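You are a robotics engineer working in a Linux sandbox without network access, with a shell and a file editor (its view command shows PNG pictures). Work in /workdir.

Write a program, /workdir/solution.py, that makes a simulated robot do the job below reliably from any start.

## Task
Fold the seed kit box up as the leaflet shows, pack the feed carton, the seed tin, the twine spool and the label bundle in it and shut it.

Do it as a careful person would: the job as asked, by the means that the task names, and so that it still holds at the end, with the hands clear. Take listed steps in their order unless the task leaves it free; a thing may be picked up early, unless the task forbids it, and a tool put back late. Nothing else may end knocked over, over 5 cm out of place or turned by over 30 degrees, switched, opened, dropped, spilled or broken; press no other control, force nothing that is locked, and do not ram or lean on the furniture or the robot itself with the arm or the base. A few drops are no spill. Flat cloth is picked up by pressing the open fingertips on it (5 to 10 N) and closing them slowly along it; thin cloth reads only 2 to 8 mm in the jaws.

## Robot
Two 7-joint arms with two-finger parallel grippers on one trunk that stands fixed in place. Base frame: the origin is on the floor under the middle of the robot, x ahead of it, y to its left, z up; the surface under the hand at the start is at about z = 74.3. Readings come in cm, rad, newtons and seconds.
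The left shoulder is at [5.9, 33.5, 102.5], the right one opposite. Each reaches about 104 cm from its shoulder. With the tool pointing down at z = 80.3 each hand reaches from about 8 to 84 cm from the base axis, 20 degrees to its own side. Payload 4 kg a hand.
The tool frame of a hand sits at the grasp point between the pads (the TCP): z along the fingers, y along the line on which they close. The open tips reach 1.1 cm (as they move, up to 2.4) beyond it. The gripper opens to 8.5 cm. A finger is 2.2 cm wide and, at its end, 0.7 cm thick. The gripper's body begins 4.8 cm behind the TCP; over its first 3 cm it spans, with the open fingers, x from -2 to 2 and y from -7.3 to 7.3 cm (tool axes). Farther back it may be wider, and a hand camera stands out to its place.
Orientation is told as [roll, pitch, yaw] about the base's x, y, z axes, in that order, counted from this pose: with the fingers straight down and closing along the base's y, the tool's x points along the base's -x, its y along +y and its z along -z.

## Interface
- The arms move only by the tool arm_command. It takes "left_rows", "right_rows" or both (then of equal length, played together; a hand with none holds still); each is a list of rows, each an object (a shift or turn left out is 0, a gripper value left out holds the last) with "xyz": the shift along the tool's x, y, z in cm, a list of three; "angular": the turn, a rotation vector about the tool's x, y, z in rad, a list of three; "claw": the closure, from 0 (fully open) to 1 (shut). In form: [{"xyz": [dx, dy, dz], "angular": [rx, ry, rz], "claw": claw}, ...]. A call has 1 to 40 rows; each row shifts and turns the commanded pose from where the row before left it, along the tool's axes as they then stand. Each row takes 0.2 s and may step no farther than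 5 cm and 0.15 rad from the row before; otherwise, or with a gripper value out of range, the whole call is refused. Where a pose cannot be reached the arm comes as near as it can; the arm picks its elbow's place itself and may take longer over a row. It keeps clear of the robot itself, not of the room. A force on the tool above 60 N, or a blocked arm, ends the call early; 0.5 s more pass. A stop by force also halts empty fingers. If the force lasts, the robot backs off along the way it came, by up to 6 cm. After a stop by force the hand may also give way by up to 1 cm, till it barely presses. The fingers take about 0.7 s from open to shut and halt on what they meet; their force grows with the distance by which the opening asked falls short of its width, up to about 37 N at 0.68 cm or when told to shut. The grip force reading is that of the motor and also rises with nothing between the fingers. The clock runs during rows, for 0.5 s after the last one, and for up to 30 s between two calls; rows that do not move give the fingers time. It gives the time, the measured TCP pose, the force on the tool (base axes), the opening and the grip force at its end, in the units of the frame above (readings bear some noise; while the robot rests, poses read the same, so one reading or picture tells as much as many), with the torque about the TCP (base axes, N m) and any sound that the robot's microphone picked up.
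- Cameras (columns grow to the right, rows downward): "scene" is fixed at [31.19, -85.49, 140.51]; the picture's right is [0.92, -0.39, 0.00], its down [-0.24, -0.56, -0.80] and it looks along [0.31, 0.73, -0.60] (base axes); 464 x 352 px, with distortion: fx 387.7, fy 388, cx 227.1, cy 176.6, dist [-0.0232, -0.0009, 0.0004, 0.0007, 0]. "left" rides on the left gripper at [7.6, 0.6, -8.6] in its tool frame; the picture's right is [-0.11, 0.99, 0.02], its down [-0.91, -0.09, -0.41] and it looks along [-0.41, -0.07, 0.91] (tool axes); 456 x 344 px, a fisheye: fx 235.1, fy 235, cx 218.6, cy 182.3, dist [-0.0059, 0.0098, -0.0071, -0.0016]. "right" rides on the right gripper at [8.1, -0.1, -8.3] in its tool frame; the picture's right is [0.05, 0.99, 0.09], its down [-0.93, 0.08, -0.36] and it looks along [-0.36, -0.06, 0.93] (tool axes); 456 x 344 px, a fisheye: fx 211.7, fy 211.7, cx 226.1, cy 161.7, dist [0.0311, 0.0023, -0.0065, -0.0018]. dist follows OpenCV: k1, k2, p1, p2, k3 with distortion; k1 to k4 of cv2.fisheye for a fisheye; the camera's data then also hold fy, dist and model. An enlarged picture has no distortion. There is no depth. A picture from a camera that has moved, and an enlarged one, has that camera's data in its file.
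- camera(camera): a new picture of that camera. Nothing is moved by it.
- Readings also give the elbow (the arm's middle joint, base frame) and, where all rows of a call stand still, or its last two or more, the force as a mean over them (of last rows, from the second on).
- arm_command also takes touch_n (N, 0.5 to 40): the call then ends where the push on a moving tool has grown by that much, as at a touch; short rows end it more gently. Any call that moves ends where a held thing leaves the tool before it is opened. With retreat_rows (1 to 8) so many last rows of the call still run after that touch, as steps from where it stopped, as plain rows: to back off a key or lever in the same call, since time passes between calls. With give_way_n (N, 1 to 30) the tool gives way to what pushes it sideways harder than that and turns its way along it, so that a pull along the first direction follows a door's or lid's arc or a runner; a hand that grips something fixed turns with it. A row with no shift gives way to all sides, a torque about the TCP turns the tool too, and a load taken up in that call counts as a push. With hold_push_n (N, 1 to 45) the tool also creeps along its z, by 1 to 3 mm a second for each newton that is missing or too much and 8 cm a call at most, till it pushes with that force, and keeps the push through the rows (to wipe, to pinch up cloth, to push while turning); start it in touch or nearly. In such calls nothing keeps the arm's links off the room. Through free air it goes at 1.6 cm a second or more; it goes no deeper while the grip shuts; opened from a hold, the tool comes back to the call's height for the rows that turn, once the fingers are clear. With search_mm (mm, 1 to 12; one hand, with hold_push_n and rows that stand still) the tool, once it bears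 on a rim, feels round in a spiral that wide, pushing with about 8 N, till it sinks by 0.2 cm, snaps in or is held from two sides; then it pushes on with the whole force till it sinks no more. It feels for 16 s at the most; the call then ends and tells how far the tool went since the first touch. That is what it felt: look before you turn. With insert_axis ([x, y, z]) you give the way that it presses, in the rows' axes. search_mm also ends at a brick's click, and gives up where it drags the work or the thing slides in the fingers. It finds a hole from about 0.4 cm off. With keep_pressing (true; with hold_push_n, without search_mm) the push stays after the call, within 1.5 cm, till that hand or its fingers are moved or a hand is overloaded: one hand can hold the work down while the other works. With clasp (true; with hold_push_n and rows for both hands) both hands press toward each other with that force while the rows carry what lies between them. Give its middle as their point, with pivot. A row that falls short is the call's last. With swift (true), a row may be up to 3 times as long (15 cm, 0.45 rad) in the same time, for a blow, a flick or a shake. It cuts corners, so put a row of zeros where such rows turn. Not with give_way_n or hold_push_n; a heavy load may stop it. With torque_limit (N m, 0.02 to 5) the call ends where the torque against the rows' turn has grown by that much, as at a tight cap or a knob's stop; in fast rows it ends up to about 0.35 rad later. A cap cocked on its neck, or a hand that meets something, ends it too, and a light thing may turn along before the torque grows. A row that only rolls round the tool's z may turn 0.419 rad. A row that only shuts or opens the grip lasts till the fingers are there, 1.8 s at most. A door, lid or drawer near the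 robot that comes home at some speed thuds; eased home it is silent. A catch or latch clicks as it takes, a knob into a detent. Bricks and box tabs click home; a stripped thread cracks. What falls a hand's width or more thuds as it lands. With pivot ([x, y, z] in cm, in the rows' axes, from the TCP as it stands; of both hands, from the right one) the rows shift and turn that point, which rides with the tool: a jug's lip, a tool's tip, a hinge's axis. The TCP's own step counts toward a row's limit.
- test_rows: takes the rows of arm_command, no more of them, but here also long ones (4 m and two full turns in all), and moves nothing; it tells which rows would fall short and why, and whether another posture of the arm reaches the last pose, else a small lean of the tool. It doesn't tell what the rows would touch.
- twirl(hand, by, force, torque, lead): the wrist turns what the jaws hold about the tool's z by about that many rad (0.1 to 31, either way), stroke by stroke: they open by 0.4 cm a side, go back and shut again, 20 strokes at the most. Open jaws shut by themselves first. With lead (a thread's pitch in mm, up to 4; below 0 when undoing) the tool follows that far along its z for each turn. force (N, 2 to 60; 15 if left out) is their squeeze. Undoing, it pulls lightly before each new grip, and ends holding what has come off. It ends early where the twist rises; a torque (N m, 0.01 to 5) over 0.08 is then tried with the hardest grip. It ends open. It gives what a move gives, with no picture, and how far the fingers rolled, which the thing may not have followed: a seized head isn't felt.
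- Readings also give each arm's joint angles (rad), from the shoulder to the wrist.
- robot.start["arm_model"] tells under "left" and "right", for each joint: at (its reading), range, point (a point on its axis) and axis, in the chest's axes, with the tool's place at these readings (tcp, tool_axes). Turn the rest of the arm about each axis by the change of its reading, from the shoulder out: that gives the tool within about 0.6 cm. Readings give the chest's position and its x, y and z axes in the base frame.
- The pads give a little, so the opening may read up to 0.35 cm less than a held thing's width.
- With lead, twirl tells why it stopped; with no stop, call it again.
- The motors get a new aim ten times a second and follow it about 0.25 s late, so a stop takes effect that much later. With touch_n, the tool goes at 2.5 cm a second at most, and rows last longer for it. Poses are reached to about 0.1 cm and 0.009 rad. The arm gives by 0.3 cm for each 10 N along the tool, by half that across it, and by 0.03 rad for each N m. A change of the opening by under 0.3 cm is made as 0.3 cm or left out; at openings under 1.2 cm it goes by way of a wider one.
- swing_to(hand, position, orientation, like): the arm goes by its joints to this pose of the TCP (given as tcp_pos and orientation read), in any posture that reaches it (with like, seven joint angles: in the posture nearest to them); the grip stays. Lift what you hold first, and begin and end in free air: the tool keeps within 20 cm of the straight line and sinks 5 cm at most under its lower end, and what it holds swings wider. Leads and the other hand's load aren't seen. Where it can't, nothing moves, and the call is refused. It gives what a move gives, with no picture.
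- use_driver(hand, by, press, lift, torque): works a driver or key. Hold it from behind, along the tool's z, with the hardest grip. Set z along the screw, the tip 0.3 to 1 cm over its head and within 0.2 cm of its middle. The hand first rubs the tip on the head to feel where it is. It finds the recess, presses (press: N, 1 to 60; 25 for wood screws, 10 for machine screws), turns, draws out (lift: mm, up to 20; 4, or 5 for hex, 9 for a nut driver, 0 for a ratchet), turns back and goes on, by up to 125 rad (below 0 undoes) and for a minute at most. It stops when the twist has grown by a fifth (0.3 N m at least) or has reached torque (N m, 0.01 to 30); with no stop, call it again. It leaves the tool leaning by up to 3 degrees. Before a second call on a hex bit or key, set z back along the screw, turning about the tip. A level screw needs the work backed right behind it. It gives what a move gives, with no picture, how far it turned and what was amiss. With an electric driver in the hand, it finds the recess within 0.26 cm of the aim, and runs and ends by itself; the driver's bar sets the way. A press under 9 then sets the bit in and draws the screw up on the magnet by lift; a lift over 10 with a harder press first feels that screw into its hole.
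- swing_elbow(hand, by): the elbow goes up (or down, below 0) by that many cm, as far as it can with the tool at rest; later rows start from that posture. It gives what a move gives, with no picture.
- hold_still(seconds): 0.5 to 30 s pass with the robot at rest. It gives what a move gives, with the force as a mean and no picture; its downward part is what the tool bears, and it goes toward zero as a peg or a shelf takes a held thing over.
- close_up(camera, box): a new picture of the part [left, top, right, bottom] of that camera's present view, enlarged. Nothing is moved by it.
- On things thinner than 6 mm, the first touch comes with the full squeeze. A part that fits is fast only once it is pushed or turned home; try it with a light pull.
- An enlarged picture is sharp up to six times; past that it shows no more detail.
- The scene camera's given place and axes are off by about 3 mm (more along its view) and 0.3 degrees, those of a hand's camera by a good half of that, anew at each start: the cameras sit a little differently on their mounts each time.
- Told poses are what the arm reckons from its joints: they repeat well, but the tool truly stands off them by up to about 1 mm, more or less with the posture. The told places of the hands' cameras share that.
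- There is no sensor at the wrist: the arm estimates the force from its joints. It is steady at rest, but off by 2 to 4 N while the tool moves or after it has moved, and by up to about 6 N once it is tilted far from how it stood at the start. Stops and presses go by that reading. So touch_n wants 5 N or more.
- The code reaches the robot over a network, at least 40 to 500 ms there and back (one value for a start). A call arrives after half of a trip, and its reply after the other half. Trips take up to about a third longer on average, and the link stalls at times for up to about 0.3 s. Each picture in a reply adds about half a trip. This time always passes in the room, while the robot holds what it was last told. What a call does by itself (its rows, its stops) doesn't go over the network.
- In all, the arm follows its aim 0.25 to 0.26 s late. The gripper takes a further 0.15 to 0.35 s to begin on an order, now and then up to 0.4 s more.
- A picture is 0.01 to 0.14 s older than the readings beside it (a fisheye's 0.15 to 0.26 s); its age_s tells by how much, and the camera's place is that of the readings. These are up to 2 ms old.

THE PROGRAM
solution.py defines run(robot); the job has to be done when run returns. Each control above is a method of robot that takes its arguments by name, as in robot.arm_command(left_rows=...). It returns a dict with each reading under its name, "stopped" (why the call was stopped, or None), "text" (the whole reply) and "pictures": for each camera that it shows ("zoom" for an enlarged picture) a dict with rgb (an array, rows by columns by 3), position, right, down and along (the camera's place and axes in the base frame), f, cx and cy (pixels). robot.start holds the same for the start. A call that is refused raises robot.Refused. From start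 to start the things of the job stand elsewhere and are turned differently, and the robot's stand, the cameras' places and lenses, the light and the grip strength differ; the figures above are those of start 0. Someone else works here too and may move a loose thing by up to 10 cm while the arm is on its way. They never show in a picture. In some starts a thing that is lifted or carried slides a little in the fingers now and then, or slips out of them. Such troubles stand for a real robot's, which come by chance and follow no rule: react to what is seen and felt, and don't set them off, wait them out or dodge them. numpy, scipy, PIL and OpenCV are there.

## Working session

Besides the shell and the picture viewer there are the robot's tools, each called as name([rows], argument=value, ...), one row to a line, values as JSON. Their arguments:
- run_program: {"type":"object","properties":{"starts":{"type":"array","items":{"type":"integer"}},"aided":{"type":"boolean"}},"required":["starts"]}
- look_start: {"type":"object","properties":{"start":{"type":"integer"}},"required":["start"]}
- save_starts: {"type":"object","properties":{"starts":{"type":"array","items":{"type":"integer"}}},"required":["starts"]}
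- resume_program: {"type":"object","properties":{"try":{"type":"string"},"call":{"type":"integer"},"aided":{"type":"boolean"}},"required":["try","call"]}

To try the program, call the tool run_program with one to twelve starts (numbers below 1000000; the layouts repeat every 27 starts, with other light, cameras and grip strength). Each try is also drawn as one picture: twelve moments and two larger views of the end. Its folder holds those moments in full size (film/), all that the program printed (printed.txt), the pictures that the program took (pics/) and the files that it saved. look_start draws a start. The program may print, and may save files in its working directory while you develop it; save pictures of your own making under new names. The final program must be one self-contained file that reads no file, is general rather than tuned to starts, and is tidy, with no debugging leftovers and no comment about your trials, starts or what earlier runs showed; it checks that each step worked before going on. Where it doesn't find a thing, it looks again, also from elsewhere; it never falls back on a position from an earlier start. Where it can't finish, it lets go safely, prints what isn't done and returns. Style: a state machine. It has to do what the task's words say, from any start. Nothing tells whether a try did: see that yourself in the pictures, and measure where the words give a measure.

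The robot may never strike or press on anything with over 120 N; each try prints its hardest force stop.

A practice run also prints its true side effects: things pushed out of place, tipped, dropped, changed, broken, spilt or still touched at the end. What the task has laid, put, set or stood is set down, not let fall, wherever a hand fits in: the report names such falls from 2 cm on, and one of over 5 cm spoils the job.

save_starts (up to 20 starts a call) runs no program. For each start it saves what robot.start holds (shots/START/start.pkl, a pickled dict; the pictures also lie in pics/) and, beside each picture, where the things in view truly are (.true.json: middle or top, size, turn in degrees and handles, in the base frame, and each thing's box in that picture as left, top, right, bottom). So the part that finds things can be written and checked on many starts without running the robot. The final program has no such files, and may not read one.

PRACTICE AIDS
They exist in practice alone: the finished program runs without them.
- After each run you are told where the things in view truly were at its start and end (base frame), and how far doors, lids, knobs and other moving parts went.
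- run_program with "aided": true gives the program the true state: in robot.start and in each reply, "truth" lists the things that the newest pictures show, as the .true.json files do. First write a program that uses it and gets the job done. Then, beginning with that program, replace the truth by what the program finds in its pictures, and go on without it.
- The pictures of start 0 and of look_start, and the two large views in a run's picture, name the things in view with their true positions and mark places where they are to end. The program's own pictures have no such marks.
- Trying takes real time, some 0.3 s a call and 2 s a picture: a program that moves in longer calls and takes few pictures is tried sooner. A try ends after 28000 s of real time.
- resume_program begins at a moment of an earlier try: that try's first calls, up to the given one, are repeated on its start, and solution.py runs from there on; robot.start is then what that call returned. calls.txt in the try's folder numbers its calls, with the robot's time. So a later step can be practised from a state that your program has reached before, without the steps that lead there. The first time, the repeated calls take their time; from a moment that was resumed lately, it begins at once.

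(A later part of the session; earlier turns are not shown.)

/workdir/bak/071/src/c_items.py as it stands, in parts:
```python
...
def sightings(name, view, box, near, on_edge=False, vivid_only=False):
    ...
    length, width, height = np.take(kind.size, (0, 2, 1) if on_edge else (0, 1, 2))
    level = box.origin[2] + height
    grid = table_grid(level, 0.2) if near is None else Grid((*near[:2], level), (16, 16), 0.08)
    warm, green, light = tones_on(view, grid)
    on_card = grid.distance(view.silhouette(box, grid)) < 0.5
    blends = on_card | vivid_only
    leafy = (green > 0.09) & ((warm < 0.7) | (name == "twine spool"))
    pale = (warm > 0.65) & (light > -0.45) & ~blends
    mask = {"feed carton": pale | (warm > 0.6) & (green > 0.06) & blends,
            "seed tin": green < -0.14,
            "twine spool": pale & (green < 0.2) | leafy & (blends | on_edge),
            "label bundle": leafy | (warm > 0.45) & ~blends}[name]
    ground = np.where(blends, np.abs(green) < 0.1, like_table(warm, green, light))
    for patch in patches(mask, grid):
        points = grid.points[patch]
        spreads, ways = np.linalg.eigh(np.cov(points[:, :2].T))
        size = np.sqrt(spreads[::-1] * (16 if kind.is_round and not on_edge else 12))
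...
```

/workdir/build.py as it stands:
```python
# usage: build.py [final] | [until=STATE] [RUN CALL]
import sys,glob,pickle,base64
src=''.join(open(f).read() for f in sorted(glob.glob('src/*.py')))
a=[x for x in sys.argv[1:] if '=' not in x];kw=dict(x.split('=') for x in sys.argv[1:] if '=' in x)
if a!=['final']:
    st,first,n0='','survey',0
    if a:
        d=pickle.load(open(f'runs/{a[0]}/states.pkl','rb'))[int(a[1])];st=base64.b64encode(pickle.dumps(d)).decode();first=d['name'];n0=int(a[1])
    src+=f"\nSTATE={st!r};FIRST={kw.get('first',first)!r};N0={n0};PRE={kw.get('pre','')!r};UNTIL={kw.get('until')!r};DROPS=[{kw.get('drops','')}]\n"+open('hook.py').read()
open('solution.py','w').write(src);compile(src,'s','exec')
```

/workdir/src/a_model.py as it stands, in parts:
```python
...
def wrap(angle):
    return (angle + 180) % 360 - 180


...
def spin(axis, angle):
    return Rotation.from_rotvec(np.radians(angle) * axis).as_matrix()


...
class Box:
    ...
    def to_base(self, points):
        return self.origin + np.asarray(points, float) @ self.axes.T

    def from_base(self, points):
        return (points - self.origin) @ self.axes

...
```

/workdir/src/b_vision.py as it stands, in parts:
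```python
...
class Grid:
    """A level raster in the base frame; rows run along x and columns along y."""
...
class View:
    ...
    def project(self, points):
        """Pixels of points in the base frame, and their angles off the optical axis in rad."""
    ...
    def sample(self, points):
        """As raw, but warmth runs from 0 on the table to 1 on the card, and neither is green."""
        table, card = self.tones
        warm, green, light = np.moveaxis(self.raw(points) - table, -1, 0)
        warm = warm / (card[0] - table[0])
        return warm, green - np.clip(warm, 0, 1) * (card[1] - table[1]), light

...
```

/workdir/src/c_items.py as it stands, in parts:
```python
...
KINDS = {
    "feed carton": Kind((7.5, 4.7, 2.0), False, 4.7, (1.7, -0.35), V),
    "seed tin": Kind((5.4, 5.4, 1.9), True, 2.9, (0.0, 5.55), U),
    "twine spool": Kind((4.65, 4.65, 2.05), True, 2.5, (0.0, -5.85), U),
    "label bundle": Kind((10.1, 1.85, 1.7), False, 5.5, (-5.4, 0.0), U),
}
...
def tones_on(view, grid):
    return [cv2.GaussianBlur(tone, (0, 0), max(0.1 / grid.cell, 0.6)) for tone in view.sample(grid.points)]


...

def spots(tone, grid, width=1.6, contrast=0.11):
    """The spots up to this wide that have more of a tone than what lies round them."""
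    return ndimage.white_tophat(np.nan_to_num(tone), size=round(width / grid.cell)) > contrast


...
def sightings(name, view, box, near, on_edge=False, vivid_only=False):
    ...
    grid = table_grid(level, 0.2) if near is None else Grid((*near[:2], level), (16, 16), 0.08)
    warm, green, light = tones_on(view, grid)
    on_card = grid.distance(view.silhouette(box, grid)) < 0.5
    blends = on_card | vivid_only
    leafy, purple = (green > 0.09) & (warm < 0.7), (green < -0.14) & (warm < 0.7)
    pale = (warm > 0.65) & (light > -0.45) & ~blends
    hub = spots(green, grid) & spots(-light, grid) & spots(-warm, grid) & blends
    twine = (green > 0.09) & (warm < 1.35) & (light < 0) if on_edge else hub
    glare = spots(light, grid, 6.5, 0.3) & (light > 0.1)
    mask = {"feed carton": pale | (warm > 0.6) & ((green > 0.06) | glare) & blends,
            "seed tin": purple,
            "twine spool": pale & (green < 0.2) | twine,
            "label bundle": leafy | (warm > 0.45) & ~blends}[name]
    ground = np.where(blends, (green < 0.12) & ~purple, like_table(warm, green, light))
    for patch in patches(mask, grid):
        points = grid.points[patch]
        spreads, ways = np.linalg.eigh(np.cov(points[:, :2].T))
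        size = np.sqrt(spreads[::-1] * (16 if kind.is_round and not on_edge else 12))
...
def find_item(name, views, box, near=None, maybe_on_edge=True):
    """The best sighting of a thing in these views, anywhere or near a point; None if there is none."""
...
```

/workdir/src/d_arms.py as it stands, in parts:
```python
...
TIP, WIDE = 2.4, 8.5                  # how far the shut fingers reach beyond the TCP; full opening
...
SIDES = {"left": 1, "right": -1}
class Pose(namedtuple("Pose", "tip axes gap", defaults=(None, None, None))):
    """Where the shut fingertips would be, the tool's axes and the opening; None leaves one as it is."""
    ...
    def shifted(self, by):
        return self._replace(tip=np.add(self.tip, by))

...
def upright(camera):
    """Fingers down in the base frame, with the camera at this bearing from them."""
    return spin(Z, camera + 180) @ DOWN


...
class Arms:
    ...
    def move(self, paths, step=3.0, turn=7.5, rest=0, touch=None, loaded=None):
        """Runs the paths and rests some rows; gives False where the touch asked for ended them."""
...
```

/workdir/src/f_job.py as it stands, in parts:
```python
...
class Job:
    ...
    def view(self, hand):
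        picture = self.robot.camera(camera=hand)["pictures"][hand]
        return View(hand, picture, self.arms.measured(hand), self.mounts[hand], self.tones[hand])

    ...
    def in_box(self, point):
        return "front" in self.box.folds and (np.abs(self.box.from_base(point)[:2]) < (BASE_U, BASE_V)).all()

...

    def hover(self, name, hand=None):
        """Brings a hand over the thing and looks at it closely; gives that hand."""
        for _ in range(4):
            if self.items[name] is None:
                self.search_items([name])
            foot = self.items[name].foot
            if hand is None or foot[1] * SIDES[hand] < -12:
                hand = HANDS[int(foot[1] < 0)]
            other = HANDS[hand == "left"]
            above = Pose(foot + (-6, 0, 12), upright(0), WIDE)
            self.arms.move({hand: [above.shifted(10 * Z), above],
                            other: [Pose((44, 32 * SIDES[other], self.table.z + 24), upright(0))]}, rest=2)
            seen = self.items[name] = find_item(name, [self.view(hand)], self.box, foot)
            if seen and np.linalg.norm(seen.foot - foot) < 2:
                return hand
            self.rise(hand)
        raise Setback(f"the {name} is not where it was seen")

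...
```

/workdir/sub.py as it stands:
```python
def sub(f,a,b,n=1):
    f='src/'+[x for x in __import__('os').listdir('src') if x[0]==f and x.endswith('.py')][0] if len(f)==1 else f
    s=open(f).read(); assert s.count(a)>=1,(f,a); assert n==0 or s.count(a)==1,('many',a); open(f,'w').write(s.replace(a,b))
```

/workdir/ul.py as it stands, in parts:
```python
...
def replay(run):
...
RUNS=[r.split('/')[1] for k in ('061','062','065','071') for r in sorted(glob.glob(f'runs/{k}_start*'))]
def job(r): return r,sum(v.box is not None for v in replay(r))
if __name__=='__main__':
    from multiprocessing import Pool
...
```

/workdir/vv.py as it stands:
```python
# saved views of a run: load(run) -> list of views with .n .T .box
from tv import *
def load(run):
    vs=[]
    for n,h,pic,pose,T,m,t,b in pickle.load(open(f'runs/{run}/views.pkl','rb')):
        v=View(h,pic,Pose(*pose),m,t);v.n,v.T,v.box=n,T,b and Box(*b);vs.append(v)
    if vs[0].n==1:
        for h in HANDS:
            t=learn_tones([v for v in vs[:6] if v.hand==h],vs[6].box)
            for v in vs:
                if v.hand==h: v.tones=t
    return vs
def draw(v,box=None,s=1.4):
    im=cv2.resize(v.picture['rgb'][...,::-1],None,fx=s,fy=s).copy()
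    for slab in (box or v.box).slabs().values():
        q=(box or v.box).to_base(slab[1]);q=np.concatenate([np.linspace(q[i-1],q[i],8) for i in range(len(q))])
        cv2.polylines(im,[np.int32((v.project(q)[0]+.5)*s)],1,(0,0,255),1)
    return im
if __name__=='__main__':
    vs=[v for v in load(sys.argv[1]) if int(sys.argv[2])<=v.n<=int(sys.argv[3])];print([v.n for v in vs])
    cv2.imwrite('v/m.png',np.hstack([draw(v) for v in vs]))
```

```bash
cd /workdir && cat > e.py <<'E'
from sub import sub
sub('c','''def spots(tone, grid, width=1.6, contrast=0.11):
    """The spots up to this wide that have more of a tone than what lies round them."""
    return ndimage.white_tophat(np.nan_to_num(tone), size=round(width / grid.cell)) > contrast
''','''def spots(tone, grid):
    """The small spots that have more of this tone than what lies round them."""
    return ndimage.white_tophat(np.nan_to_num(tone), size=round(1.6 / grid.cell)) > 0.11
''')
sub('c','''    glare = spots(light, grid, 6.5, 0.3) & (light > 0.1)
    mask = {"feed carton": pale | (warm > 0.6) & ((green > 0.06) | glare) & blends,''','''    mask = {"feed carton": pale | (warm > 0.6) & (green > 0.06) & blends,''')
sub('f','''    def hover(self, name, hand=None):
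''','''    def close_look(self, name, hand, foot):
        """Sights a thing from just above it; against card, where glare can hide it, if need be also from aside."""
        views = []
        for aside in (0, 6, -6) if self.in_box(foot) else (0,):
            self.arms.move({hand: [Pose(foot + (-6, aside * self.box.mirror, 12), upright(0))]}, rest=2)
            views.append(self.view(hand))
            seen = find_item(name, views, self.box, foot)
            if seen and seen.misfit < 0.18:
                break
        return seen

    def hover(self, name, hand=None):
''')
sub('f','''            above = Pose(foot + (-6, 0, 12), upright(0), WIDE)
            self.arms.move({hand: [above.shifted(10 * Z), above],
                            other: [Pose((44, 32 * SIDES[other], self.table.z + 24), upright(0))]}, rest=2)
            seen = self.items[name] = find_item(name, [self.view(hand)], self.box, foot)
''','''            self.arms.move({hand: [Pose(foot + (-6, 0, 22), upright(0), WIDE)],
                            other: [Pose((44, 32 * SIDES[other], self.table.z + 24), upright(0))]})
            seen = self.items[name] = self.close_look(name, hand, foot)
''')
E
python3 e.py; grep carton v/before.txt | head -40; sed -n 28,75p src/c_items.py
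```

```text
062_start115 303_right feed carton [0.12 0.93 4.71 6.36 0.  ]
062_start115 346_left feed carton [0.09 0.81 4.99 7.96 0.  ]
062_start115 368_left feed carton [0.37 2.15 3.34 4.93 0.  ]
062_start77777 335_left feed carton [2.  0.  5.  7.5 0. ]
062_start77777 356_right feed carton [0.19 1.36 3.48 7.48 0.  ]
062_start77777 378_right feed carton [0.26 1.7  4.96 5.44 0.  ]
065_start1084 382_right feed carton [0.15 1.25 5.43 6.91 0.  ]
065_start2442 338_right feed carton [0.06 0.86 4.97 7.02 0.  ]
065_start2442 360_right feed carton [2.  0.  5.  7.5 0. ]
065_start2987 429_left feed carton [0.36 5.08 1.52 4.98 1.  ]
065_start2987 450_right feed carton [2.  0.  5.  7.5 0. ]
071_start4322 350_left feed carton [0.2  2.47 0.9  6.2  1.  ]
071_start4322 353_left feed carton [0.23 0.91 4.33 5.72 0.  ]
071_start4322 432_left feed carton [0.37 0.69 2.27 8.09 0.  ]
071_start4865 419_right feed carton [0.18 0.78 5.76 7.77 0.  ]
051_start11 267 feed carton [ 0.38  1.34  6.72 10.14  0.  ]
051_start3 304 feed carton [0.35 0.58 6.85 8.68 0.  ]
051_start9 248 feed carton [2.  0.  5.  7.5 0. ]
051_start9 287 feed carton [0.22 1.26 5.84 6.6  0.  ]
052_start32 346 feed carton [0.15 1.05 5.44 6.89 0.  ]
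052_start42 251 feed carton [2.  0.  5.  7.5 0. ]
052_start43 326 feed carton [0.25 2.3  4.34 5.55 0.  ]
055_start35 340 feed carton [0.33 1.52 6.33 9.79 0.  ]
056_start32 428 feed carton [0.27 0.82 4.12 8.75 0.  ]
056_start32 450 feed carton [0.29 0.85 3.89 8.76 0.  ]
056_start32 453 feed carton [0.29 0.77 4.14 8.87 0.  ]
056_start32 530 feed carton [0.24 1.99 4.8  5.38 0.  ]
057_start32 452 feed carton [0.12 1.03 4.91 8.6  0.  ]
059_start32 333 feed carton [0.24 1.54 5.36 5.74 0.  ]
063_start28 267 feed carton [0.41 2.55 1.68 4.6  1.  ]
063_start34 278 feed carton [0.19 1.03 5.21 6.57 0.  ]
feed carton 295 [0.02 0.12 0.21 2.  ] [0.   0.17 0.57 5.08] [0.9  5.21 5.63 6.85] [ 4.6   7.85  8.38 10.14]

def patches(mask, grid):
    """The solid parts of a mask that are neither specks nor larger than any of the things."""
    disc = cv2.getStructuringElement(cv2.MORPH_ELLIPSE, (int(0.5 / grid.cell) | 1,) * 2)
    mask = cv2.morphologyEx(np.uint8(ndimage.binary_closing(mask, iterations=2)), cv2.MORPH_OPEN, disc)
    labels = ndimage.label(ndimage.binary_fill_holes(mask))[0]
    return (labels == label for label, count in enumerate(np.bincount(labels.ravel()))
            if label and 0.3 < count * grid.cell ** 2 < 70)


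def sightings(name, view, box, near, on_edge=False, vivid_only=False):
    """Each patch of a thing's colour at the level of its top, and how ill it suits."""
    kind = KINDS[name]
    length, width, height = np.take(kind.size, (0, 2, 1) if on_edge else (0, 1, 2))
    level = box.origin[2] + height
    grid = table_grid(level, 0.2) if near is None else Grid((*near[:2], level), (16, 16), 0.08)
    warm, green, light = tones_on(view, grid)
    on_card = grid.distance(view.silhouette(box, grid)) < 0.5
    blends = on_card | vivid_only
    leafy, purple = (green > 0.09) & (warm < 0.7), (green < -0.14) & (warm < 0.7)
    pale = (warm > 0.65) & (light > -0.45) & ~blends
    hub = spots(green, grid) & spots(-light, grid) & spots(-warm, grid) & blends
    twine = (green > 0.09) & (warm < 1.35) & (light < 0) if on_edge else hub
    mask = {"feed carton": pale | (warm > 0.6) & (green > 0.06) & blends,
            "seed tin": purple,
            "twine spool": pale & (green < 0.2) | twine,
            "label bundle": leafy | (warm > 0.45) & ~blends}[name]
    ground = np.where(blends, (green < 0.12) & ~purple, like_table(warm, green, light))
    for patch in patches(mask, grid):
        points = grid.points[patch]
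        spreads, ways = np.linalg.eigh(np.cov(points[:, :2].T))
        size = np.sqrt(spreads[::-1] * (16 if kind.is_round and not on_edge else 12))
        in_card = on_card[patch].mean() > 0.8
        partial = (in_card or vivid_only) and name in GREEN_PARTS and not on_edge
        size /= GREEN_PARTS[name] if partial else 1
        misfit = np.hypot(np.log(size[0] / length), (size[1] - width) / 5)
        if misfit < 0.6:
            away = grid.distance(patch)
            clutter = 1 - ground[(away > 0.6) & (away < 1.8)].mean()
            misfit = 0.7 * misfit + 0.3 * clutter if in_card else misfit + clutter
            misfit += name == "label bundle" and leafy[patch].mean() < 0.1
            misfit += name == "feed carton" and np.nanmean(green[patch]) < -0.02
            yield Sighting(misfit, points.mean(axis=0) - height * Z, bearing(ways[:, 0]),
                           *((length, width + 0.2) if partial else size), on_edge)


def find_item(name, views, box, near=None, maybe_on_edge=True):
    """The best sighting of a thing in these views, anywhere or near a point; None if there is none."""
```

```bash
cd /workdir && cat > e.py <<'E'
from sub import sub
sub('f','''            if seen and seen.misfit < 0.18:
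''','''            if seen and seen.misfit < 0.18 and np.linalg.norm(seen.foot - foot) < 0.7:
''')
E
python3 e.py; grep '^==.*pack' runs/063_start28/detail.txt | cut -c1-30 | head -2;  grep '^==.*pack' runs/063_start34/detail.txt | cut -c1-30 | head -2; grep '^==.*pack' runs/063_start15/detail.txt | cut -c1-30 | head -2
```

```text
== 233-253 pack err [-0.08  0.
== 253-274 pack err [-0.05  0.
== 245-265 pack err [-0.23 -0.
== 265-285 pack err [-0.23 -0.
== 222-242 pack err [-0.14 -0.
== 242-263 pack err [-0.14 -0.
```

```bash
cd /workdir && python3 build.py && sed -i 's/seen.misfit < 0.18 and/seen.misfit < -1 and/' solution.py && grep -c 'misfit < -1' solution.py
```

```text
1
```

run_program(starts=[4322,115,2987], aided=true)

```text
start 4322: the program ran to its end; ended at 882 s after 358 calls; force stops 0; side effects: none; picture: runs/072_start4322/film.png
truly, at the start (base frame, cm): seed kit box middle [49.1, -6.0, 73.9], turned -146.0 degrees; feed carton middle [55.2, -58.7, 74.8], turned 29.0 degrees; seed kit box inside top [49.2, -6.2, 74.1], turned -146.0 degrees; seed tin middle [46.5, 29.5, 74.8], turned -4.0 degrees; twine spool middle [67.2, 30.6, 74.8], turned 44.0 degrees; label bundle middle [56.3, -43.8, 74.7], turned 122.0 degrees; seed kit box left front ear middle [53.4, 9.7, 73.9], turned to -0.0 degrees (shut 90.0, open 0.0); seed kit box wall top middle [41.5, 5.5, 73.9], turned to -0.0 degrees (shut 90.0, open 0.0); seed kit box inner wall middle [39.8, 7.9, 73.9], turned to -0.0 degrees (shut 90.0, open 0.0); seed kit box front wall middle [43.1, 3.0, 73.9], turned to -0.0 degrees (shut 90.0, open 0.0); seed kit box left side middle [59.4, 0.8, 73.9], turned to 0.0 degrees (shut 90.0, open 0.0); seed kit box right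 lid wing middle [51.7, -30.1, 73.9], turned to 0.0 degrees (shut 90.0, open 0.0); seed kit box right back ear middle [44.8, -21.8, 73.9], turned to 0.0 degrees (shut 90.0, open 0.0); seed kit box lid middle [60.8, -23.6, 73.9], turned to 0.0 degrees (shut 90.0, open 0.0); seed kit box left back ear middle [65.3, -8.2, 73.9], turned to 0.0 degrees (shut 90.0, open 0.0); seed kit box lid flap middle [66.3, -31.8, 73.9], turned to 0.0 degrees (shut 90.0, open 0.0)
truly, at the end (base frame, cm): seed kit box inside top [46.7, 3.3, 74.1], turned -180.0 degrees; seed kit box wall top middle [46.7, 11.3, 79.3], turned to 85.4 degrees (shut 90.0, open 0.0); seed kit box lid middle [46.7, 2.9, 79.2], turned to 91.0 degrees (shut 90.0, open 0.0); seed kit box lid flap middle [46.7, 10.6, 77.0], turned to 89.0 degrees (shut 90.0, open 0.0); seed kit box inner wall middle [46.7, 11.0, 76.7], turned to 93.8 degrees (shut 90.0, open 0.0); seed kit box front wall middle [46.7, 11.7, 76.6], turned to 89.5 degrees (shut 90.0, open 0.0); seed kit box right lid wing middle [37.5, 3.2, 77.2], turned to 89.5 degrees (shut 90.0, open 0.0); seed kit box left lid wing middle [56.0, 3.2, 77.2], turned to 89.1 degrees (shut 90.0, open 0.0); seed kit box right side middle [37.0, 3.5, 76.6], turned to 89.2 degrees (shut 90.0, open 0.0); seed kit box left side middle [56.4, 3.5, 76.6], turned to 89.2 degrees (shut 90.0, open 0.0); seed kit box back wall middle [46.7, -4.7, 76.6], turned to 89.1 degrees (shut 90.0, open 0.0); white daisy nursery pot middle [50.1, 49.2, 79.9], turned 113.0 degrees; leaflet middle [86.1, -8.6, 87.1], turned -74.0 degrees
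truly, parts that move: seed kit box left front ear turns from 90 (shut) to 0 (open) degrees: -0 at the start, -20.9 to 140 on the way, 89.6 at the end; seed kit box wall top turns from 90 (shut) to 0 (open) degrees: -0 at the start, -0 to 98.2 on the way, 85.4 at the end; seed kit box inner wall turns from 90 (shut) to 0 (open) degrees: -0 at the start, -0 to 110.3 on the way, 93.8 at the end; seed kit box front wall turns from 90 (shut) to 0 (open) degrees: -0 at the start, -0 to 90.6 on the way, 89.5 at the end; seed kit box left side turns from 90 (shut) to 0 (open) degrees: 0 at the start, 0 to 145.3 on the way, 89.2 at the end; seed kit box right lid wing turns from 90 (shut) to 0 (open) degrees: 0 at the start, 0 to 150.5 on the way, 89.5 at the end; seed kit box right back ear turns from 90 (shut) to 0 (open) degrees: 0 at the start, -0.2 to 152.6 on the way, 89.5 at the end; seed kit box lid turns from 90 (shut) to 0 (open) degrees: 0 at the start, -1.9 to 91 on the way, 91 at the end
The box is folded, packed and shut.
box [46.61  3.51 73.82] 89.8199880718053 edge [-0.01 34.9 ] feed c [ 1.4 -0.3  1.3] seed t [-0.   5.6  1.3] twine  [ 0.  -5.9  1.3] label  [-5.3 -0.   1.2]

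start 115: the program ran to its end; ended at 994 s after 384 calls; force stops 0; side effects: none; picture: runs/072_start115/film.png
truly, at the start (base frame, cm): seed kit box middle [51.8, -6.9, 73.6], turned 20.0 degrees; feed carton middle [70.8, -41.9, 74.5], turned -141.0 degrees; seed kit box inside top [51.7, -6.7, 73.8], turned 20.0 degrees; seed tin middle [41.6, -32.0, 74.5], turned 163.0 degrees; twine spool middle [49.4, 34.9, 74.5], turned 5.0 degrees; label bundle middle [66.7, 26.6, 74.3], turned -37.0 degrees; seed kit box lid middle [44.6, 12.9, 73.6], turned to -0.0 degrees (shut 90.0, open 0.0); seed kit box left front ear middle [43.9, -21.2, 73.6], turned to -0.0 degrees (shut 90.0, open 0.0); seed kit box lid flap middle [41.2, 22.2, 73.6], turned to 0.0 degrees (shut 90.0, open 0.0); seed kit box left side middle [40.2, -11.1, 73.6], turned to 0.0 degrees (shut 90.0, open 0.0); seed kit box left lid wing middle [33.9, 9.4, 73.6], turned to 0.0 degrees (shut 90.0, open 0.0); seed kit box right lid wing middle [55.0, 17.1, 73.6], turned to 0.0 degrees (shut 90.0, open 0.0); seed kit box back wall middle [48.1, 3.3, 73.6], turned to -0.0 degrees (shut 90.0, open 0.0); seed kit box front wall middle [55.5, -17.1, 73.6], turned to -0.0 degrees (shut 90.0, open 0.0); seed kit box wall top middle [56.5, -19.9, 73.6], turned to -0.0 degrees (shut 90.0, open 0.0); seed kit box left back ear middle [36.6, -1.0, 73.6], turned to 0.0 degrees (shut 90.0, open 0.0)
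truly, at the end (base frame, cm): seed kit box middle [48.6, -3.0, 73.6], turned 0.0 degrees; feed carton middle [48.9, -4.8, 74.8], turned -89.0 degrees; seed kit box inside top [48.6, -2.8, 73.8], turned 0.0 degrees; seed tin middle [41.6, -32.0, 74.5], turned 163.0 degrees; twine spool middle [49.3, 36.3, 74.5], turned 5.0 degrees; label bundle middle [69.7, 29.1, 74.3], turned -38.0 degrees; seed kit box lid flap middle [48.6, 21.8, 87.8], turned to 57.7 degrees (shut 90.0, open 0.0); seed kit box left lid wing middle [39.4, 14.8, 83.1], turned to 89.8 degrees (shut 90.0, open 0.0); seed kit box lid middle [48.6, 15.7, 81.2], turned to -0.7 degrees (shut 90.0, open 0.0); seed kit box right lid wing middle [57.9, 14.8, 83.1], turned to 89.5 degrees (shut 90.0, open 0.0); seed kit box wall top middle [48.6, -10.8, 78.9], turned to 86.7 degrees (shut 90.0, open 0.0); seed kit box left front ear middle [41.9, -10.8, 76.3], turned to 89.6 degrees (shut 90.0, open 0.0); seed kit box front wall middle [48.6, -11.1, 76.3], turned to 89.5 degrees (shut 90.0, open 0.0); seed kit box inner wall middle [48.6, -10.4, 76.4], turned to 92.5 degrees (shut 90.0, open 0.0); seed kit box left back ear middle [41.9, 4.9, 76.3], turned to 89.9 degrees (shut 90.0, open 0.0); seed kit box right front ear middle [55.4, -10.8, 76.3], turned to 89.6 degrees (shut 90.0, open 0.0)
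truly, parts that move: seed kit box lid turns from 90 (shut) to 0 (open) degrees: -0 at the start, -1.8 to 11.9 on the way, -0.7 at the end; seed kit box left front ear turns from 90 (shut) to 0 (open) degrees: -0 at the start, -0.6 to 140.7 on the way, 89.6 at the end; seed kit box lid flap turns from 90 (shut) to 0 (open) degrees: 0 at the start, -26.4 to 99.8 on the way, 57.7 at the end; seed kit box left side turns from 90 (shut) to 0 (open) degrees: 0 at the start, -7 to 133.6 on the way, 89.1 at the end; seed kit box left lid wing turns from 90 (shut) to 0 (open) degrees: 0 at the start, -0.3 to 150.9 on the way, 89.8 at the end; seed kit box right lid wing turns from 90 (shut) to 0 (open) degrees: 0 at the start, 0 to 150.4 on the way, 89.5 at the end; seed kit box back wall turns from 90 (shut) to 0 (open) degrees: -0 at the start, -2.4 to 39.5 on the way, 36.2 at the end; seed kit box front wall turns from 90 (shut) to 0 (open) degrees: -0 at the start, -0 to 90.6 on the way, 89.5 at the end
246-272 pack err [-0.06 -0.13] -0.0 t0 q1.00 Ls89 Rs89 Lfe90 Rfe90 Lbe90 Rbe90 F90 T87 I92 B36 Lid-1 Flap58 Lw90 Rw90
Trying to pack the things: the feed carton does not lie in its place in the box.
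286-295 pack err [-0.06 -0.11] -0.0 t0 q0.99 Ls89 Rs89 Lfe90 Rfe90 Lbe90 Rbe90 F90 T87 I92 B36 Lid-1 Flap58 Lw90 Rw90
Trying to pack the things: the feed carton has been moved.
309-318 pack err [-0.05 -0.13] 0.1 t0 q0.98 Ls89 Rs89 Lfe90 Rfe90 Lbe90 Rbe90 F90 T87 I92 B36 Lid-1 Flap58 Lw90 Rw90
Trying to pack the things: the feed carton has been moved.
332-345 pack err [-0.06 -0.13] -0.0 t0 q1.00 Ls89 Rs89 Lfe90 Rfe90 Lbe90 Rbe90 F90 T87 I92 B36 Lid-1 Flap58 Lw90 Rw90
Trying to pack the things: the fingers have missed the feed carton.
359-376 pack err [-0.06 -0.13] 0.1 t0 q0.99 Ls89 Rs89 Lfe90 Rfe90 Lbe90 Rbe90 F90 T87 I92 B36 Lid-1 Flap58 Lw90 Rw90
Trying to pack the things: the feed carton has been moved.
Not done: pack the things; shut the lid
Not packed: feed carton, seed tin, twine spool, label bundle
box [48.47 -3.06 73.46] -90.055919485525 edge [ 0.01 36.8 ] feed c [ 1.7 -0.4  1.3] seed t [29.   6.8  1. ] twine  [-39.4  -0.8   1. ] label  [-32.2 -21.2   0.8]

start 2987: the program ran to its end; ended at 1090 s after 427 calls; force stops 0; side effects: none; picture: runs/072_start2987/film.png
truly, at the start (base frame, cm): seed kit box middle [60.4, 3.7, 74.1], turned 163.0 degrees; feed carton middle [70.6, 27.3, 75.0], turned 174.0 degrees; seed kit box inside top [60.4, 3.5, 74.3], turned 163.0 degrees; seed tin middle [48.3, 33.0, 75.0], turned 90.0 degrees; twine spool middle [72.2, -20.5, 74.9], turned 4.0 degrees; label bundle middle [47.0, -36.2, 74.8], turned 128.0 degrees; seed kit box lid middle [54.2, -16.5, 74.1], turned to 0.0 degrees (shut 90.0, open 0.0); seed kit box lid flap middle [51.3, -25.9, 74.1], turned to 0.0 degrees (shut 90.0, open 0.0); seed kit box right lid wing middle [43.4, -13.5, 74.1], turned to 0.0 degrees (shut 90.0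, open 0.0); seed kit box right front ear middle [51.8, 17.6, 74.1], turned to -0.0 degrees (shut 90.0, open 0.0); seed kit box left lid wing middle [64.9, -20.1, 74.1], turned to 0.0 degrees (shut 90.0, open 0.0); seed kit box back wall middle [57.2, -6.7, 74.1], turned to -0.0 degrees (shut 90.0, open 0.0); seed kit box inner wall middle [65.3, 19.7, 74.1], turned to -0.0 degrees (shut 90.0, open 0.0); seed kit box wall top middle [64.5, 16.9, 74.1], turned to -0.0 degrees (shut 90.0, open 0.0); seed kit box right back ear middle [45.5, -3.0, 74.1], turned to 0.0 degrees (shut 90.0, open 0.0); seed kit box front wall middle [63.6, 14.0, 74.1], turned to -0.0 degrees (shut 90.0, open 0.0)
truly, at the end (base frame, cm): seed kit box inside top [52.7, 3.2, 74.3], turned 180.0 degrees; seed kit box wall top middle [52.7, 11.2, 79.4], turned to 85.8 degrees (shut 90.0, open 0.0); seed kit box lid middle [52.7, 2.9, 79.3], turned to 90.8 degrees (shut 90.0, open 0.0); seed kit box lid flap middle [52.7, 10.5, 77.0], turned to 89.4 degrees (shut 90.0, open 0.0); seed kit box inner wall middle [52.7, 10.9, 76.9], turned to 93.4 degrees (shut 90.0, open 0.0); seed kit box front wall middle [52.7, 11.6, 76.8], turned to 89.5 degrees (shut 90.0, open 0.0); seed kit box left front ear middle [59.5, 11.2, 76.8], turned to 89.6 degrees (shut 90.0, open 0.0); seed kit box right lid wing middle [43.5, 3.2, 77.3], turned to 89.2 degrees (shut 90.0, open 0.0); seed kit box left lid wing middle [61.9, 3.2, 77.3], turned to 88.8 degrees (shut 90.0, open 0.0); seed kit box right side middle [43.0, 3.4, 76.8], turned to 89.3 degrees (shut 90.0, open 0.0); seed kit box left side middle [62.4, 3.4, 76.8], turned to 89.3 degrees (shut 90.0, open 0.0); seed kit box back wall middle [52.7,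 -4.8, 76.8], turned to 89.9 degrees (shut 90.0, open 0.0); white daisy nursery pot middle [41.3, -56.7, 80.1], turned 129.0 degrees
truly, parts that move: seed kit box lid turns from 90 (shut) to 0 (open) degrees: 0 at the start, -2.3 to 90.8 on the way, 90.8 at the end; seed kit box lid flap turns from 90 (shut) to 0 (open) degrees: 0 at the start, -26 to 106.1 on the way, 89.4 at the end; seed kit box right lid wing turns from 90 (shut) to 0 (open) degrees: 0 at the start, -0.5 to 150 on the way, 89.2 at the end; seed kit box right front ear turns from 90 (shut) to 0 (open) degrees: -0 at the start, -1.4 to 139.9 on the way, 89.6 at the end; seed kit box left lid wing turns from 90 (shut) to 0 (open) degrees: 0 at the start, 0 to 149.4 on the way, 88.8 at the end; seed kit box back wall turns from 90 (shut) to 0 (open) degrees: -0 at the start, -2.4 to 90.5 on the way, 89.9 at the end; seed kit box inner wall turns from 90 (shut) to 0 (open) degrees: -0 at the start, -0 to 108.3 on the way, 93.4 at the end; seed kit box wall top turns from 90 (shut) to 0 (open) degrees: -0 at the start, -0 to 98.2 on the way, 85.8 at the end
310-315 pack err [-0.12 -0.03] 0.0 t0 q0.99 Ls89 Rs89 Lfe90 Rfe90 Lbe90 Rbe90 F90 T86 I93 B37 Flap58 Lw89 Rw89
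Trying to pack the things: the twine spool has been moved.
  TEXT 337 pack:1372 stopped in row 18 (right hand): the held thing left the tool; the commanded pose is now the measured one
329-338 pack err [-0.09 -0.03] -0.1 t0 q1.00 Ls89 Rs89 Lfe90 Rfe90 Lbe90 Rbe90 F90 T86 I93 B37 Flap58 Lw89 Rw89
Trying to pack the things: the thing has slipped out of the fingers.
The box is folded, packed and shut.
box [52.6   3.53 73.99] 89.81707934076564 edge [ 0.1 39.7] feed c [ 1.6 -0.3  1.3] seed t [0.2 5.7 1.3] twine  [ 0.1 -6.   1.2] label  [-5.3 -0.4  1.1]
```

```bash
cd /workdir && cat > t20.py <<'E'
from vv import *
import warnings;warnings.simplefilter('ignore')
ims=[]
for v in load('072_start115'):
    if 255<v.n<320 and v.pose.tip[2]-v.box.origin[2]<15:
        c=np.array(v.T['feed carton']['centre']);s=find_item('feed carton',[v],v.box,c)
        print(v.n,v.hand,v.box.from_base(v.pose.tip),s and (round(s.misfit,2),s.foot-c,round(s.length,1),round(s.width,1),s.on_edge),v.T['feed carton']['size'])
        g=Grid((*v.box.origin[:2],v.box.origin[2]+2),(11,10),.08);w,gr,l=tones_on(v,g);px=v.project(g.points)[0].astype(np.float32)
        ims.append(np.vstack([cv2.remap(np.ascontiguousarray(v.picture['rgb'][...,::-1]),px,None,1)]+[np.dstack([np.uint8(np.nan_to_num(a).clip(0,255))]*3) for a in (w*120,gr*600+128,l*120+160)]))
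cv2.imwrite('v/m.png',np.hstack(ims[:8]))
E
python3 t20.py
```

```text
261 right [ 1.97  5.65 11.98] (np.float64(0.11), array([-0.41, -1.12, -1.34]), np.float64(6.4), np.float64(4.6), False) [7.3, 4.7, 2.0]
263 right [ 7.98  5.63 12.01] None [7.3, 4.7, 2.0]
265 right [-4.    5.66 11.97] None [7.3, 4.7, 2.0]
289 right [ 2.76  6.21 11.99] (np.float64(0.31), array([-0.39, -1.79, -1.34]), np.float64(5.0), np.float64(3.8), False) [7.3, 4.7, 2.0]
291 right [ 8.76  6.15 12.03] None [7.3, 4.7, 2.0]
293 right [-3.24  6.21 12.03] (np.float64(0.42), array([ 0.15, -2.24, -1.34]), np.float64(4.3), np.float64(1.1), True) [7.3, 4.7, 2.0]
295 right [3.38 0.21 6.31] (np.float64(0.09), array([ 0.71, -0.28, -1.34]), np.float64(7.7), np.float64(4.7), False) [7.3, 4.7, 2.0]
312 right [ 2.    4.84 11.91] (np.float64(0.05), array([-0.41, -0.69, -1.34]), np.float64(7.0), np.float64(4.7), False) [7.3, 4.7, 2.0]
314 right [ 8.02  4.81 11.92] (np.float64(0.41), array([ 0.16,  1.63, -1.34]), np.float64(4.2), np.float64(1.9), True) [7.3, 4.7, 2.0]
316 right [-4.    4.8  11.87] (np.float64(0.38), array([ 0.28, -1.93, -1.34]), np.float64(4.4), np.float64(1.4), True) [7.3, 4.7, 2.0]
318 right [ 2.48 -0.05  6.16] (np.float64(0.34), array([-0.18,  2.08, -1.34]), np.float64(5.0), np.float64(3.6), False) [7.3, 4.7, 2.0]
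```

View /workdir/v/m.png

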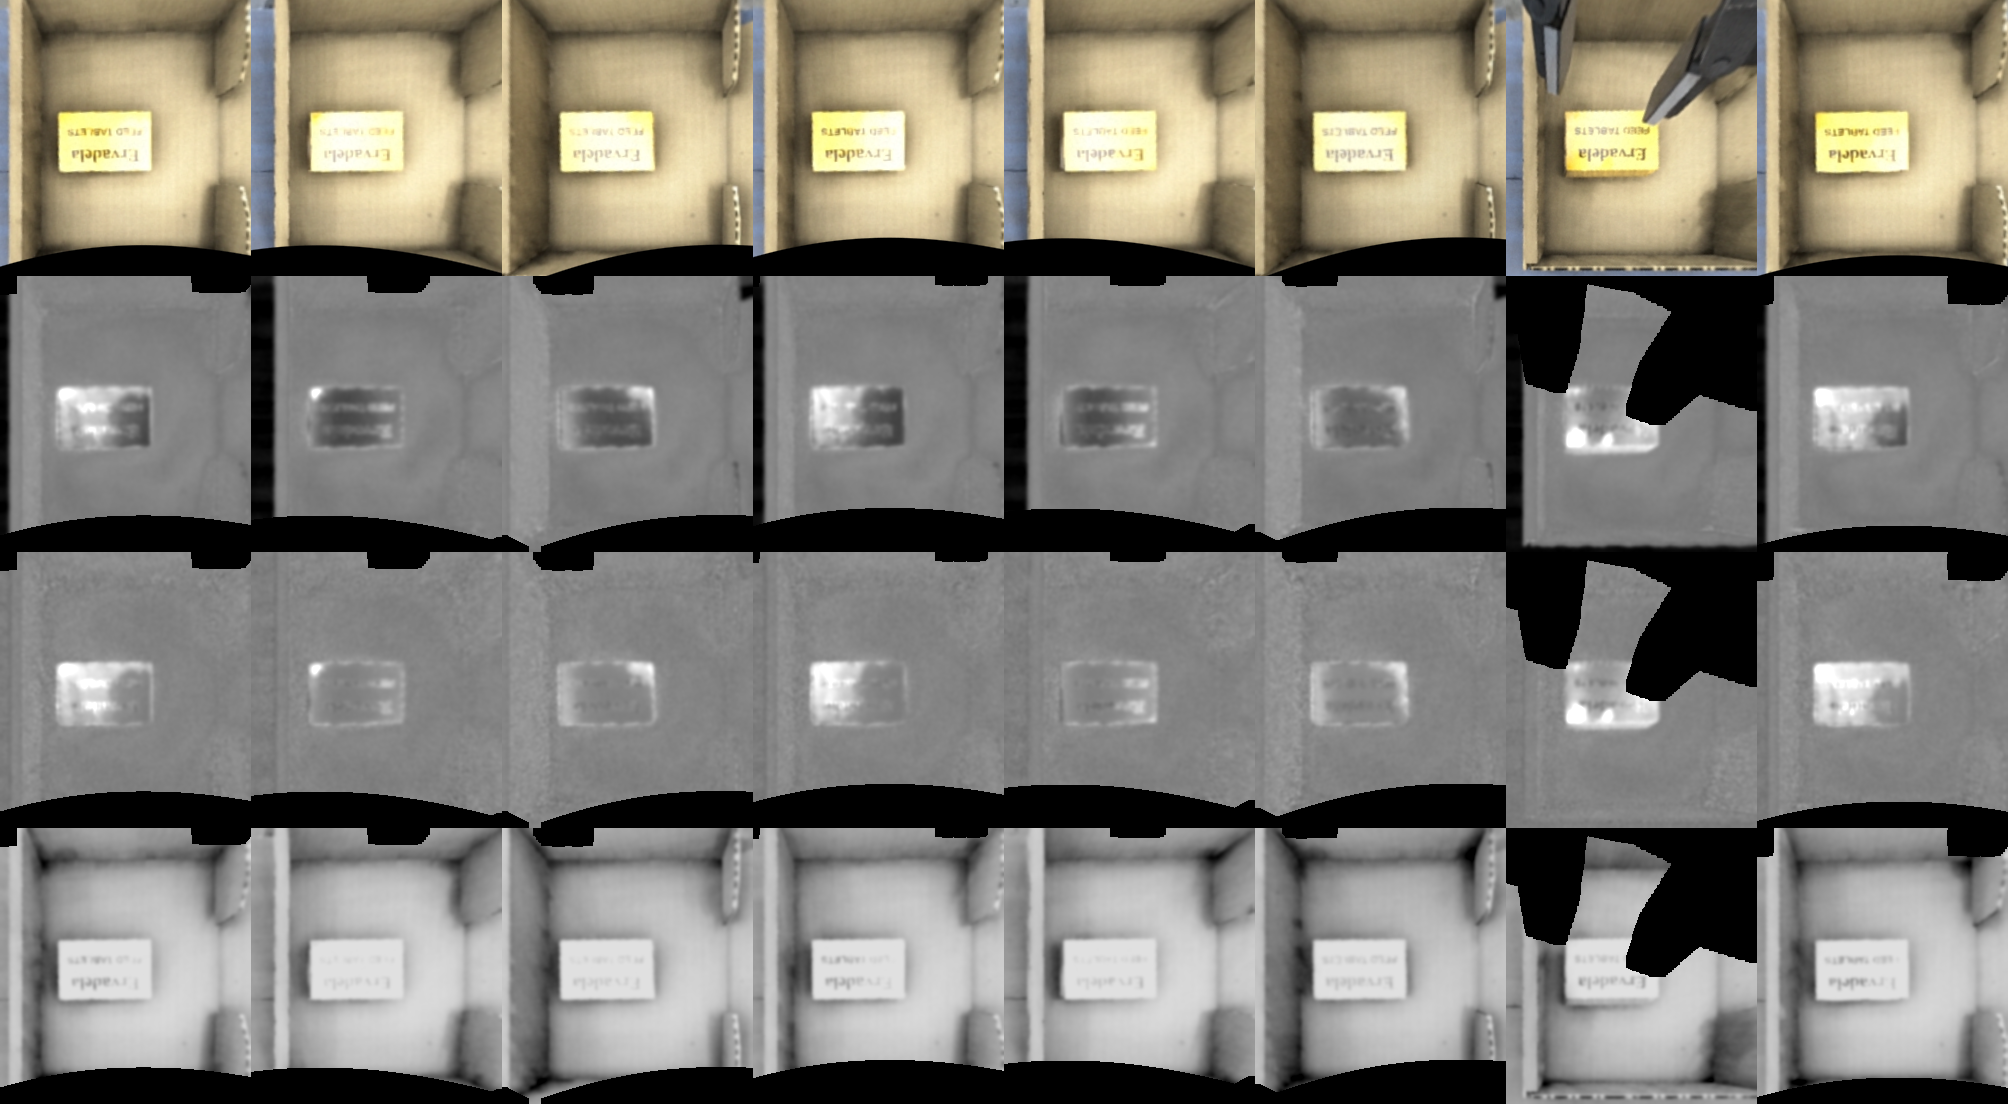

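```bash
cd /workdir && cp src/c_items.py v/c0.py && cat > t21.py <<'E'
# carton only, cached cases
from ul import *
import t9
def cases():
    out=[];n='feed carton';k=KINDS[n]
    def ev(r,v,c,yaw,exact):
        ax=spin(Z,yaw);P=np.array([[np.array([*c[:2],v.box.origin[2]+2])+ax@(a*(k.size[0]/2+.3),b*(k.size[1]/2+.3),0) for a in(-1,0,1) for b in(-1,0,1)]])
        if not np.isnan(v.sample(P)[0]).any(): out.append((r,v,c,yaw,exact))
    for r in RUNS:
        c=None
        for v in replay(r):
            if v.box is None or not v.box.folds or v.pose.tip[2]-v.box.origin[2]<9: continue
            b=v.box.from_base(v.pose.tip+(6,0,0))[:2]
            if (abs(b)>9).any(): continue
            if c is None and np.linalg.norm(b-k.place)<.6: c=v.box.to_base((*k.place,0))
            if c is not None: ev(r,v,c,v.box.heading,0)
    for r,v,_,low,aim in t9.cases():
        t=v.T.get(n)
        if low or not v.box.folds or (abs(v.box.from_base(np.array([*aim,0]))[:2])>9).any(): continue
        if t and t['tilt']<10 and (abs(v.box.from_base(np.array(t['centre'])))<(9,9,2)).all(): ev(r,v,np.array(t['centre']),t['yaw'],1)
    return out
if __name__=='__main__':
    R=[];ims=[]
    for r,v,c,yaw,ex in cases():
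        s=find_item('feed carton',[v],v.box,c)
        row=(s.misfit,np.linalg.norm(s.foot[:2]-c[:2]),abs(wrap(2*(s.across-yaw-90))/2),s.width,s.length,s.on_edge) if s else (2,0,0,5,7.5,0);R.append(row)
        if row[0]>.28 or row[1]>.75 or row[5]:
            print(r,v.n,np.array(row));g=Grid((*v.box.origin[:2],v.box.origin[2]+2),(11,10),.1)
            ims.append(cv2.remap(np.ascontiguousarray(v.picture['rgb'][...,::-1]),v.project(g.points)[0].astype(np.float32),None,1))
    print(len(R),*np.percentile(np.array(R,float),[0,50,90,99,100],axis=0).T[:5],sep='\n')
    if ims: ims=(ims+[ims[0]*0]*(-len(ims)%8))[:24];cv2.imwrite('v/m.png',np.vstack([np.hstack(ims[i:i+8]) for i in range(0,len(ims),8)]))
E
cat > e.py <<'E'
from sub import sub
sub('c','''def patches(mask, grid):''','''def bright_faces(light, grid):
    """The broad faces that a sharp fall of brightness bounds all round, whatever glare does to their colour."""
    light = np.nan_to_num(light, nan=-0.5)
    rims = np.uint8(light - cv2.GaussianBlur(light, (0, 0), 0.2 / grid.cell) > 0.015)
    outlines = cv2.findContours(rims, cv2.RETR_LIST, cv2.CHAIN_APPROX_SIMPLE)[0]
    faces = np.zeros_like(rims)
    for outline in outlines:
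        if 25 < cv2.contourArea(outline) * grid.cell ** 2 < 50:
            cv2.fillPoly(faces, [outline], 1)
    return faces > 0


def patches(mask, grid):''')
sub('c','''pale | (warm > 0.6) & (green > 0.06) & blends,''','''pale | ((warm > 0.6) & (green > 0.06) | bright_faces(light, grid)) & blends,''')
E
python3 e.py; time python3 t21.py
```

```text
062_start110 382_right [ 0.42  2.31 70.46  6.75 11.48  0.  ]
071_start4322 371_left [ 0.35  2.78 71.46  6.05 11.35  0.  ]
071_start4322 410_left [ 0.35  2.77 71.45  6.05 11.29  0.  ]
071_start5412 358_left [0.42 1.1  0.17 4.71 7.1  1.  ]
051_start11 267 [ 0.38  1.34 52.12  6.72 10.14  0.  ]
051_start3 304 [ 0.35  0.58 30.94  6.86  8.68  0.  ]
051_start6 318 [0.42 0.99 0.7  4.75 7.28 1.  ]
055_start35 340 [ 0.33  1.51 63.51  6.34  9.79  0.  ]
056_start32 453 [0.28 0.71 8.61 4.31 8.88 0.  ]
058_start15 310 [0.39 0.72 0.95 4.48 7.02 1.  ]
072_start2987 277 [2.  0.  0.  5.  7.5 0. ]
072_start2987 303 [ 0.44  8.99 83.68  2.36  4.15  1.  ]
072_start4322 331 [ 0.36  2.58 74.46  6.29 11.33  0.  ]
332
[0.01 0.12 0.21 0.42 2.  ]
[0.   0.16 0.33 2.5  8.99]
[ 0.    0.81  2.85 71.14 83.68]
[2.36 5.22 5.62 6.32 6.86]
[ 4.15  7.86  8.45 10.94 11.48]
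real	0m39.546s
user	0m36.816s
sys	0m2.844s
```

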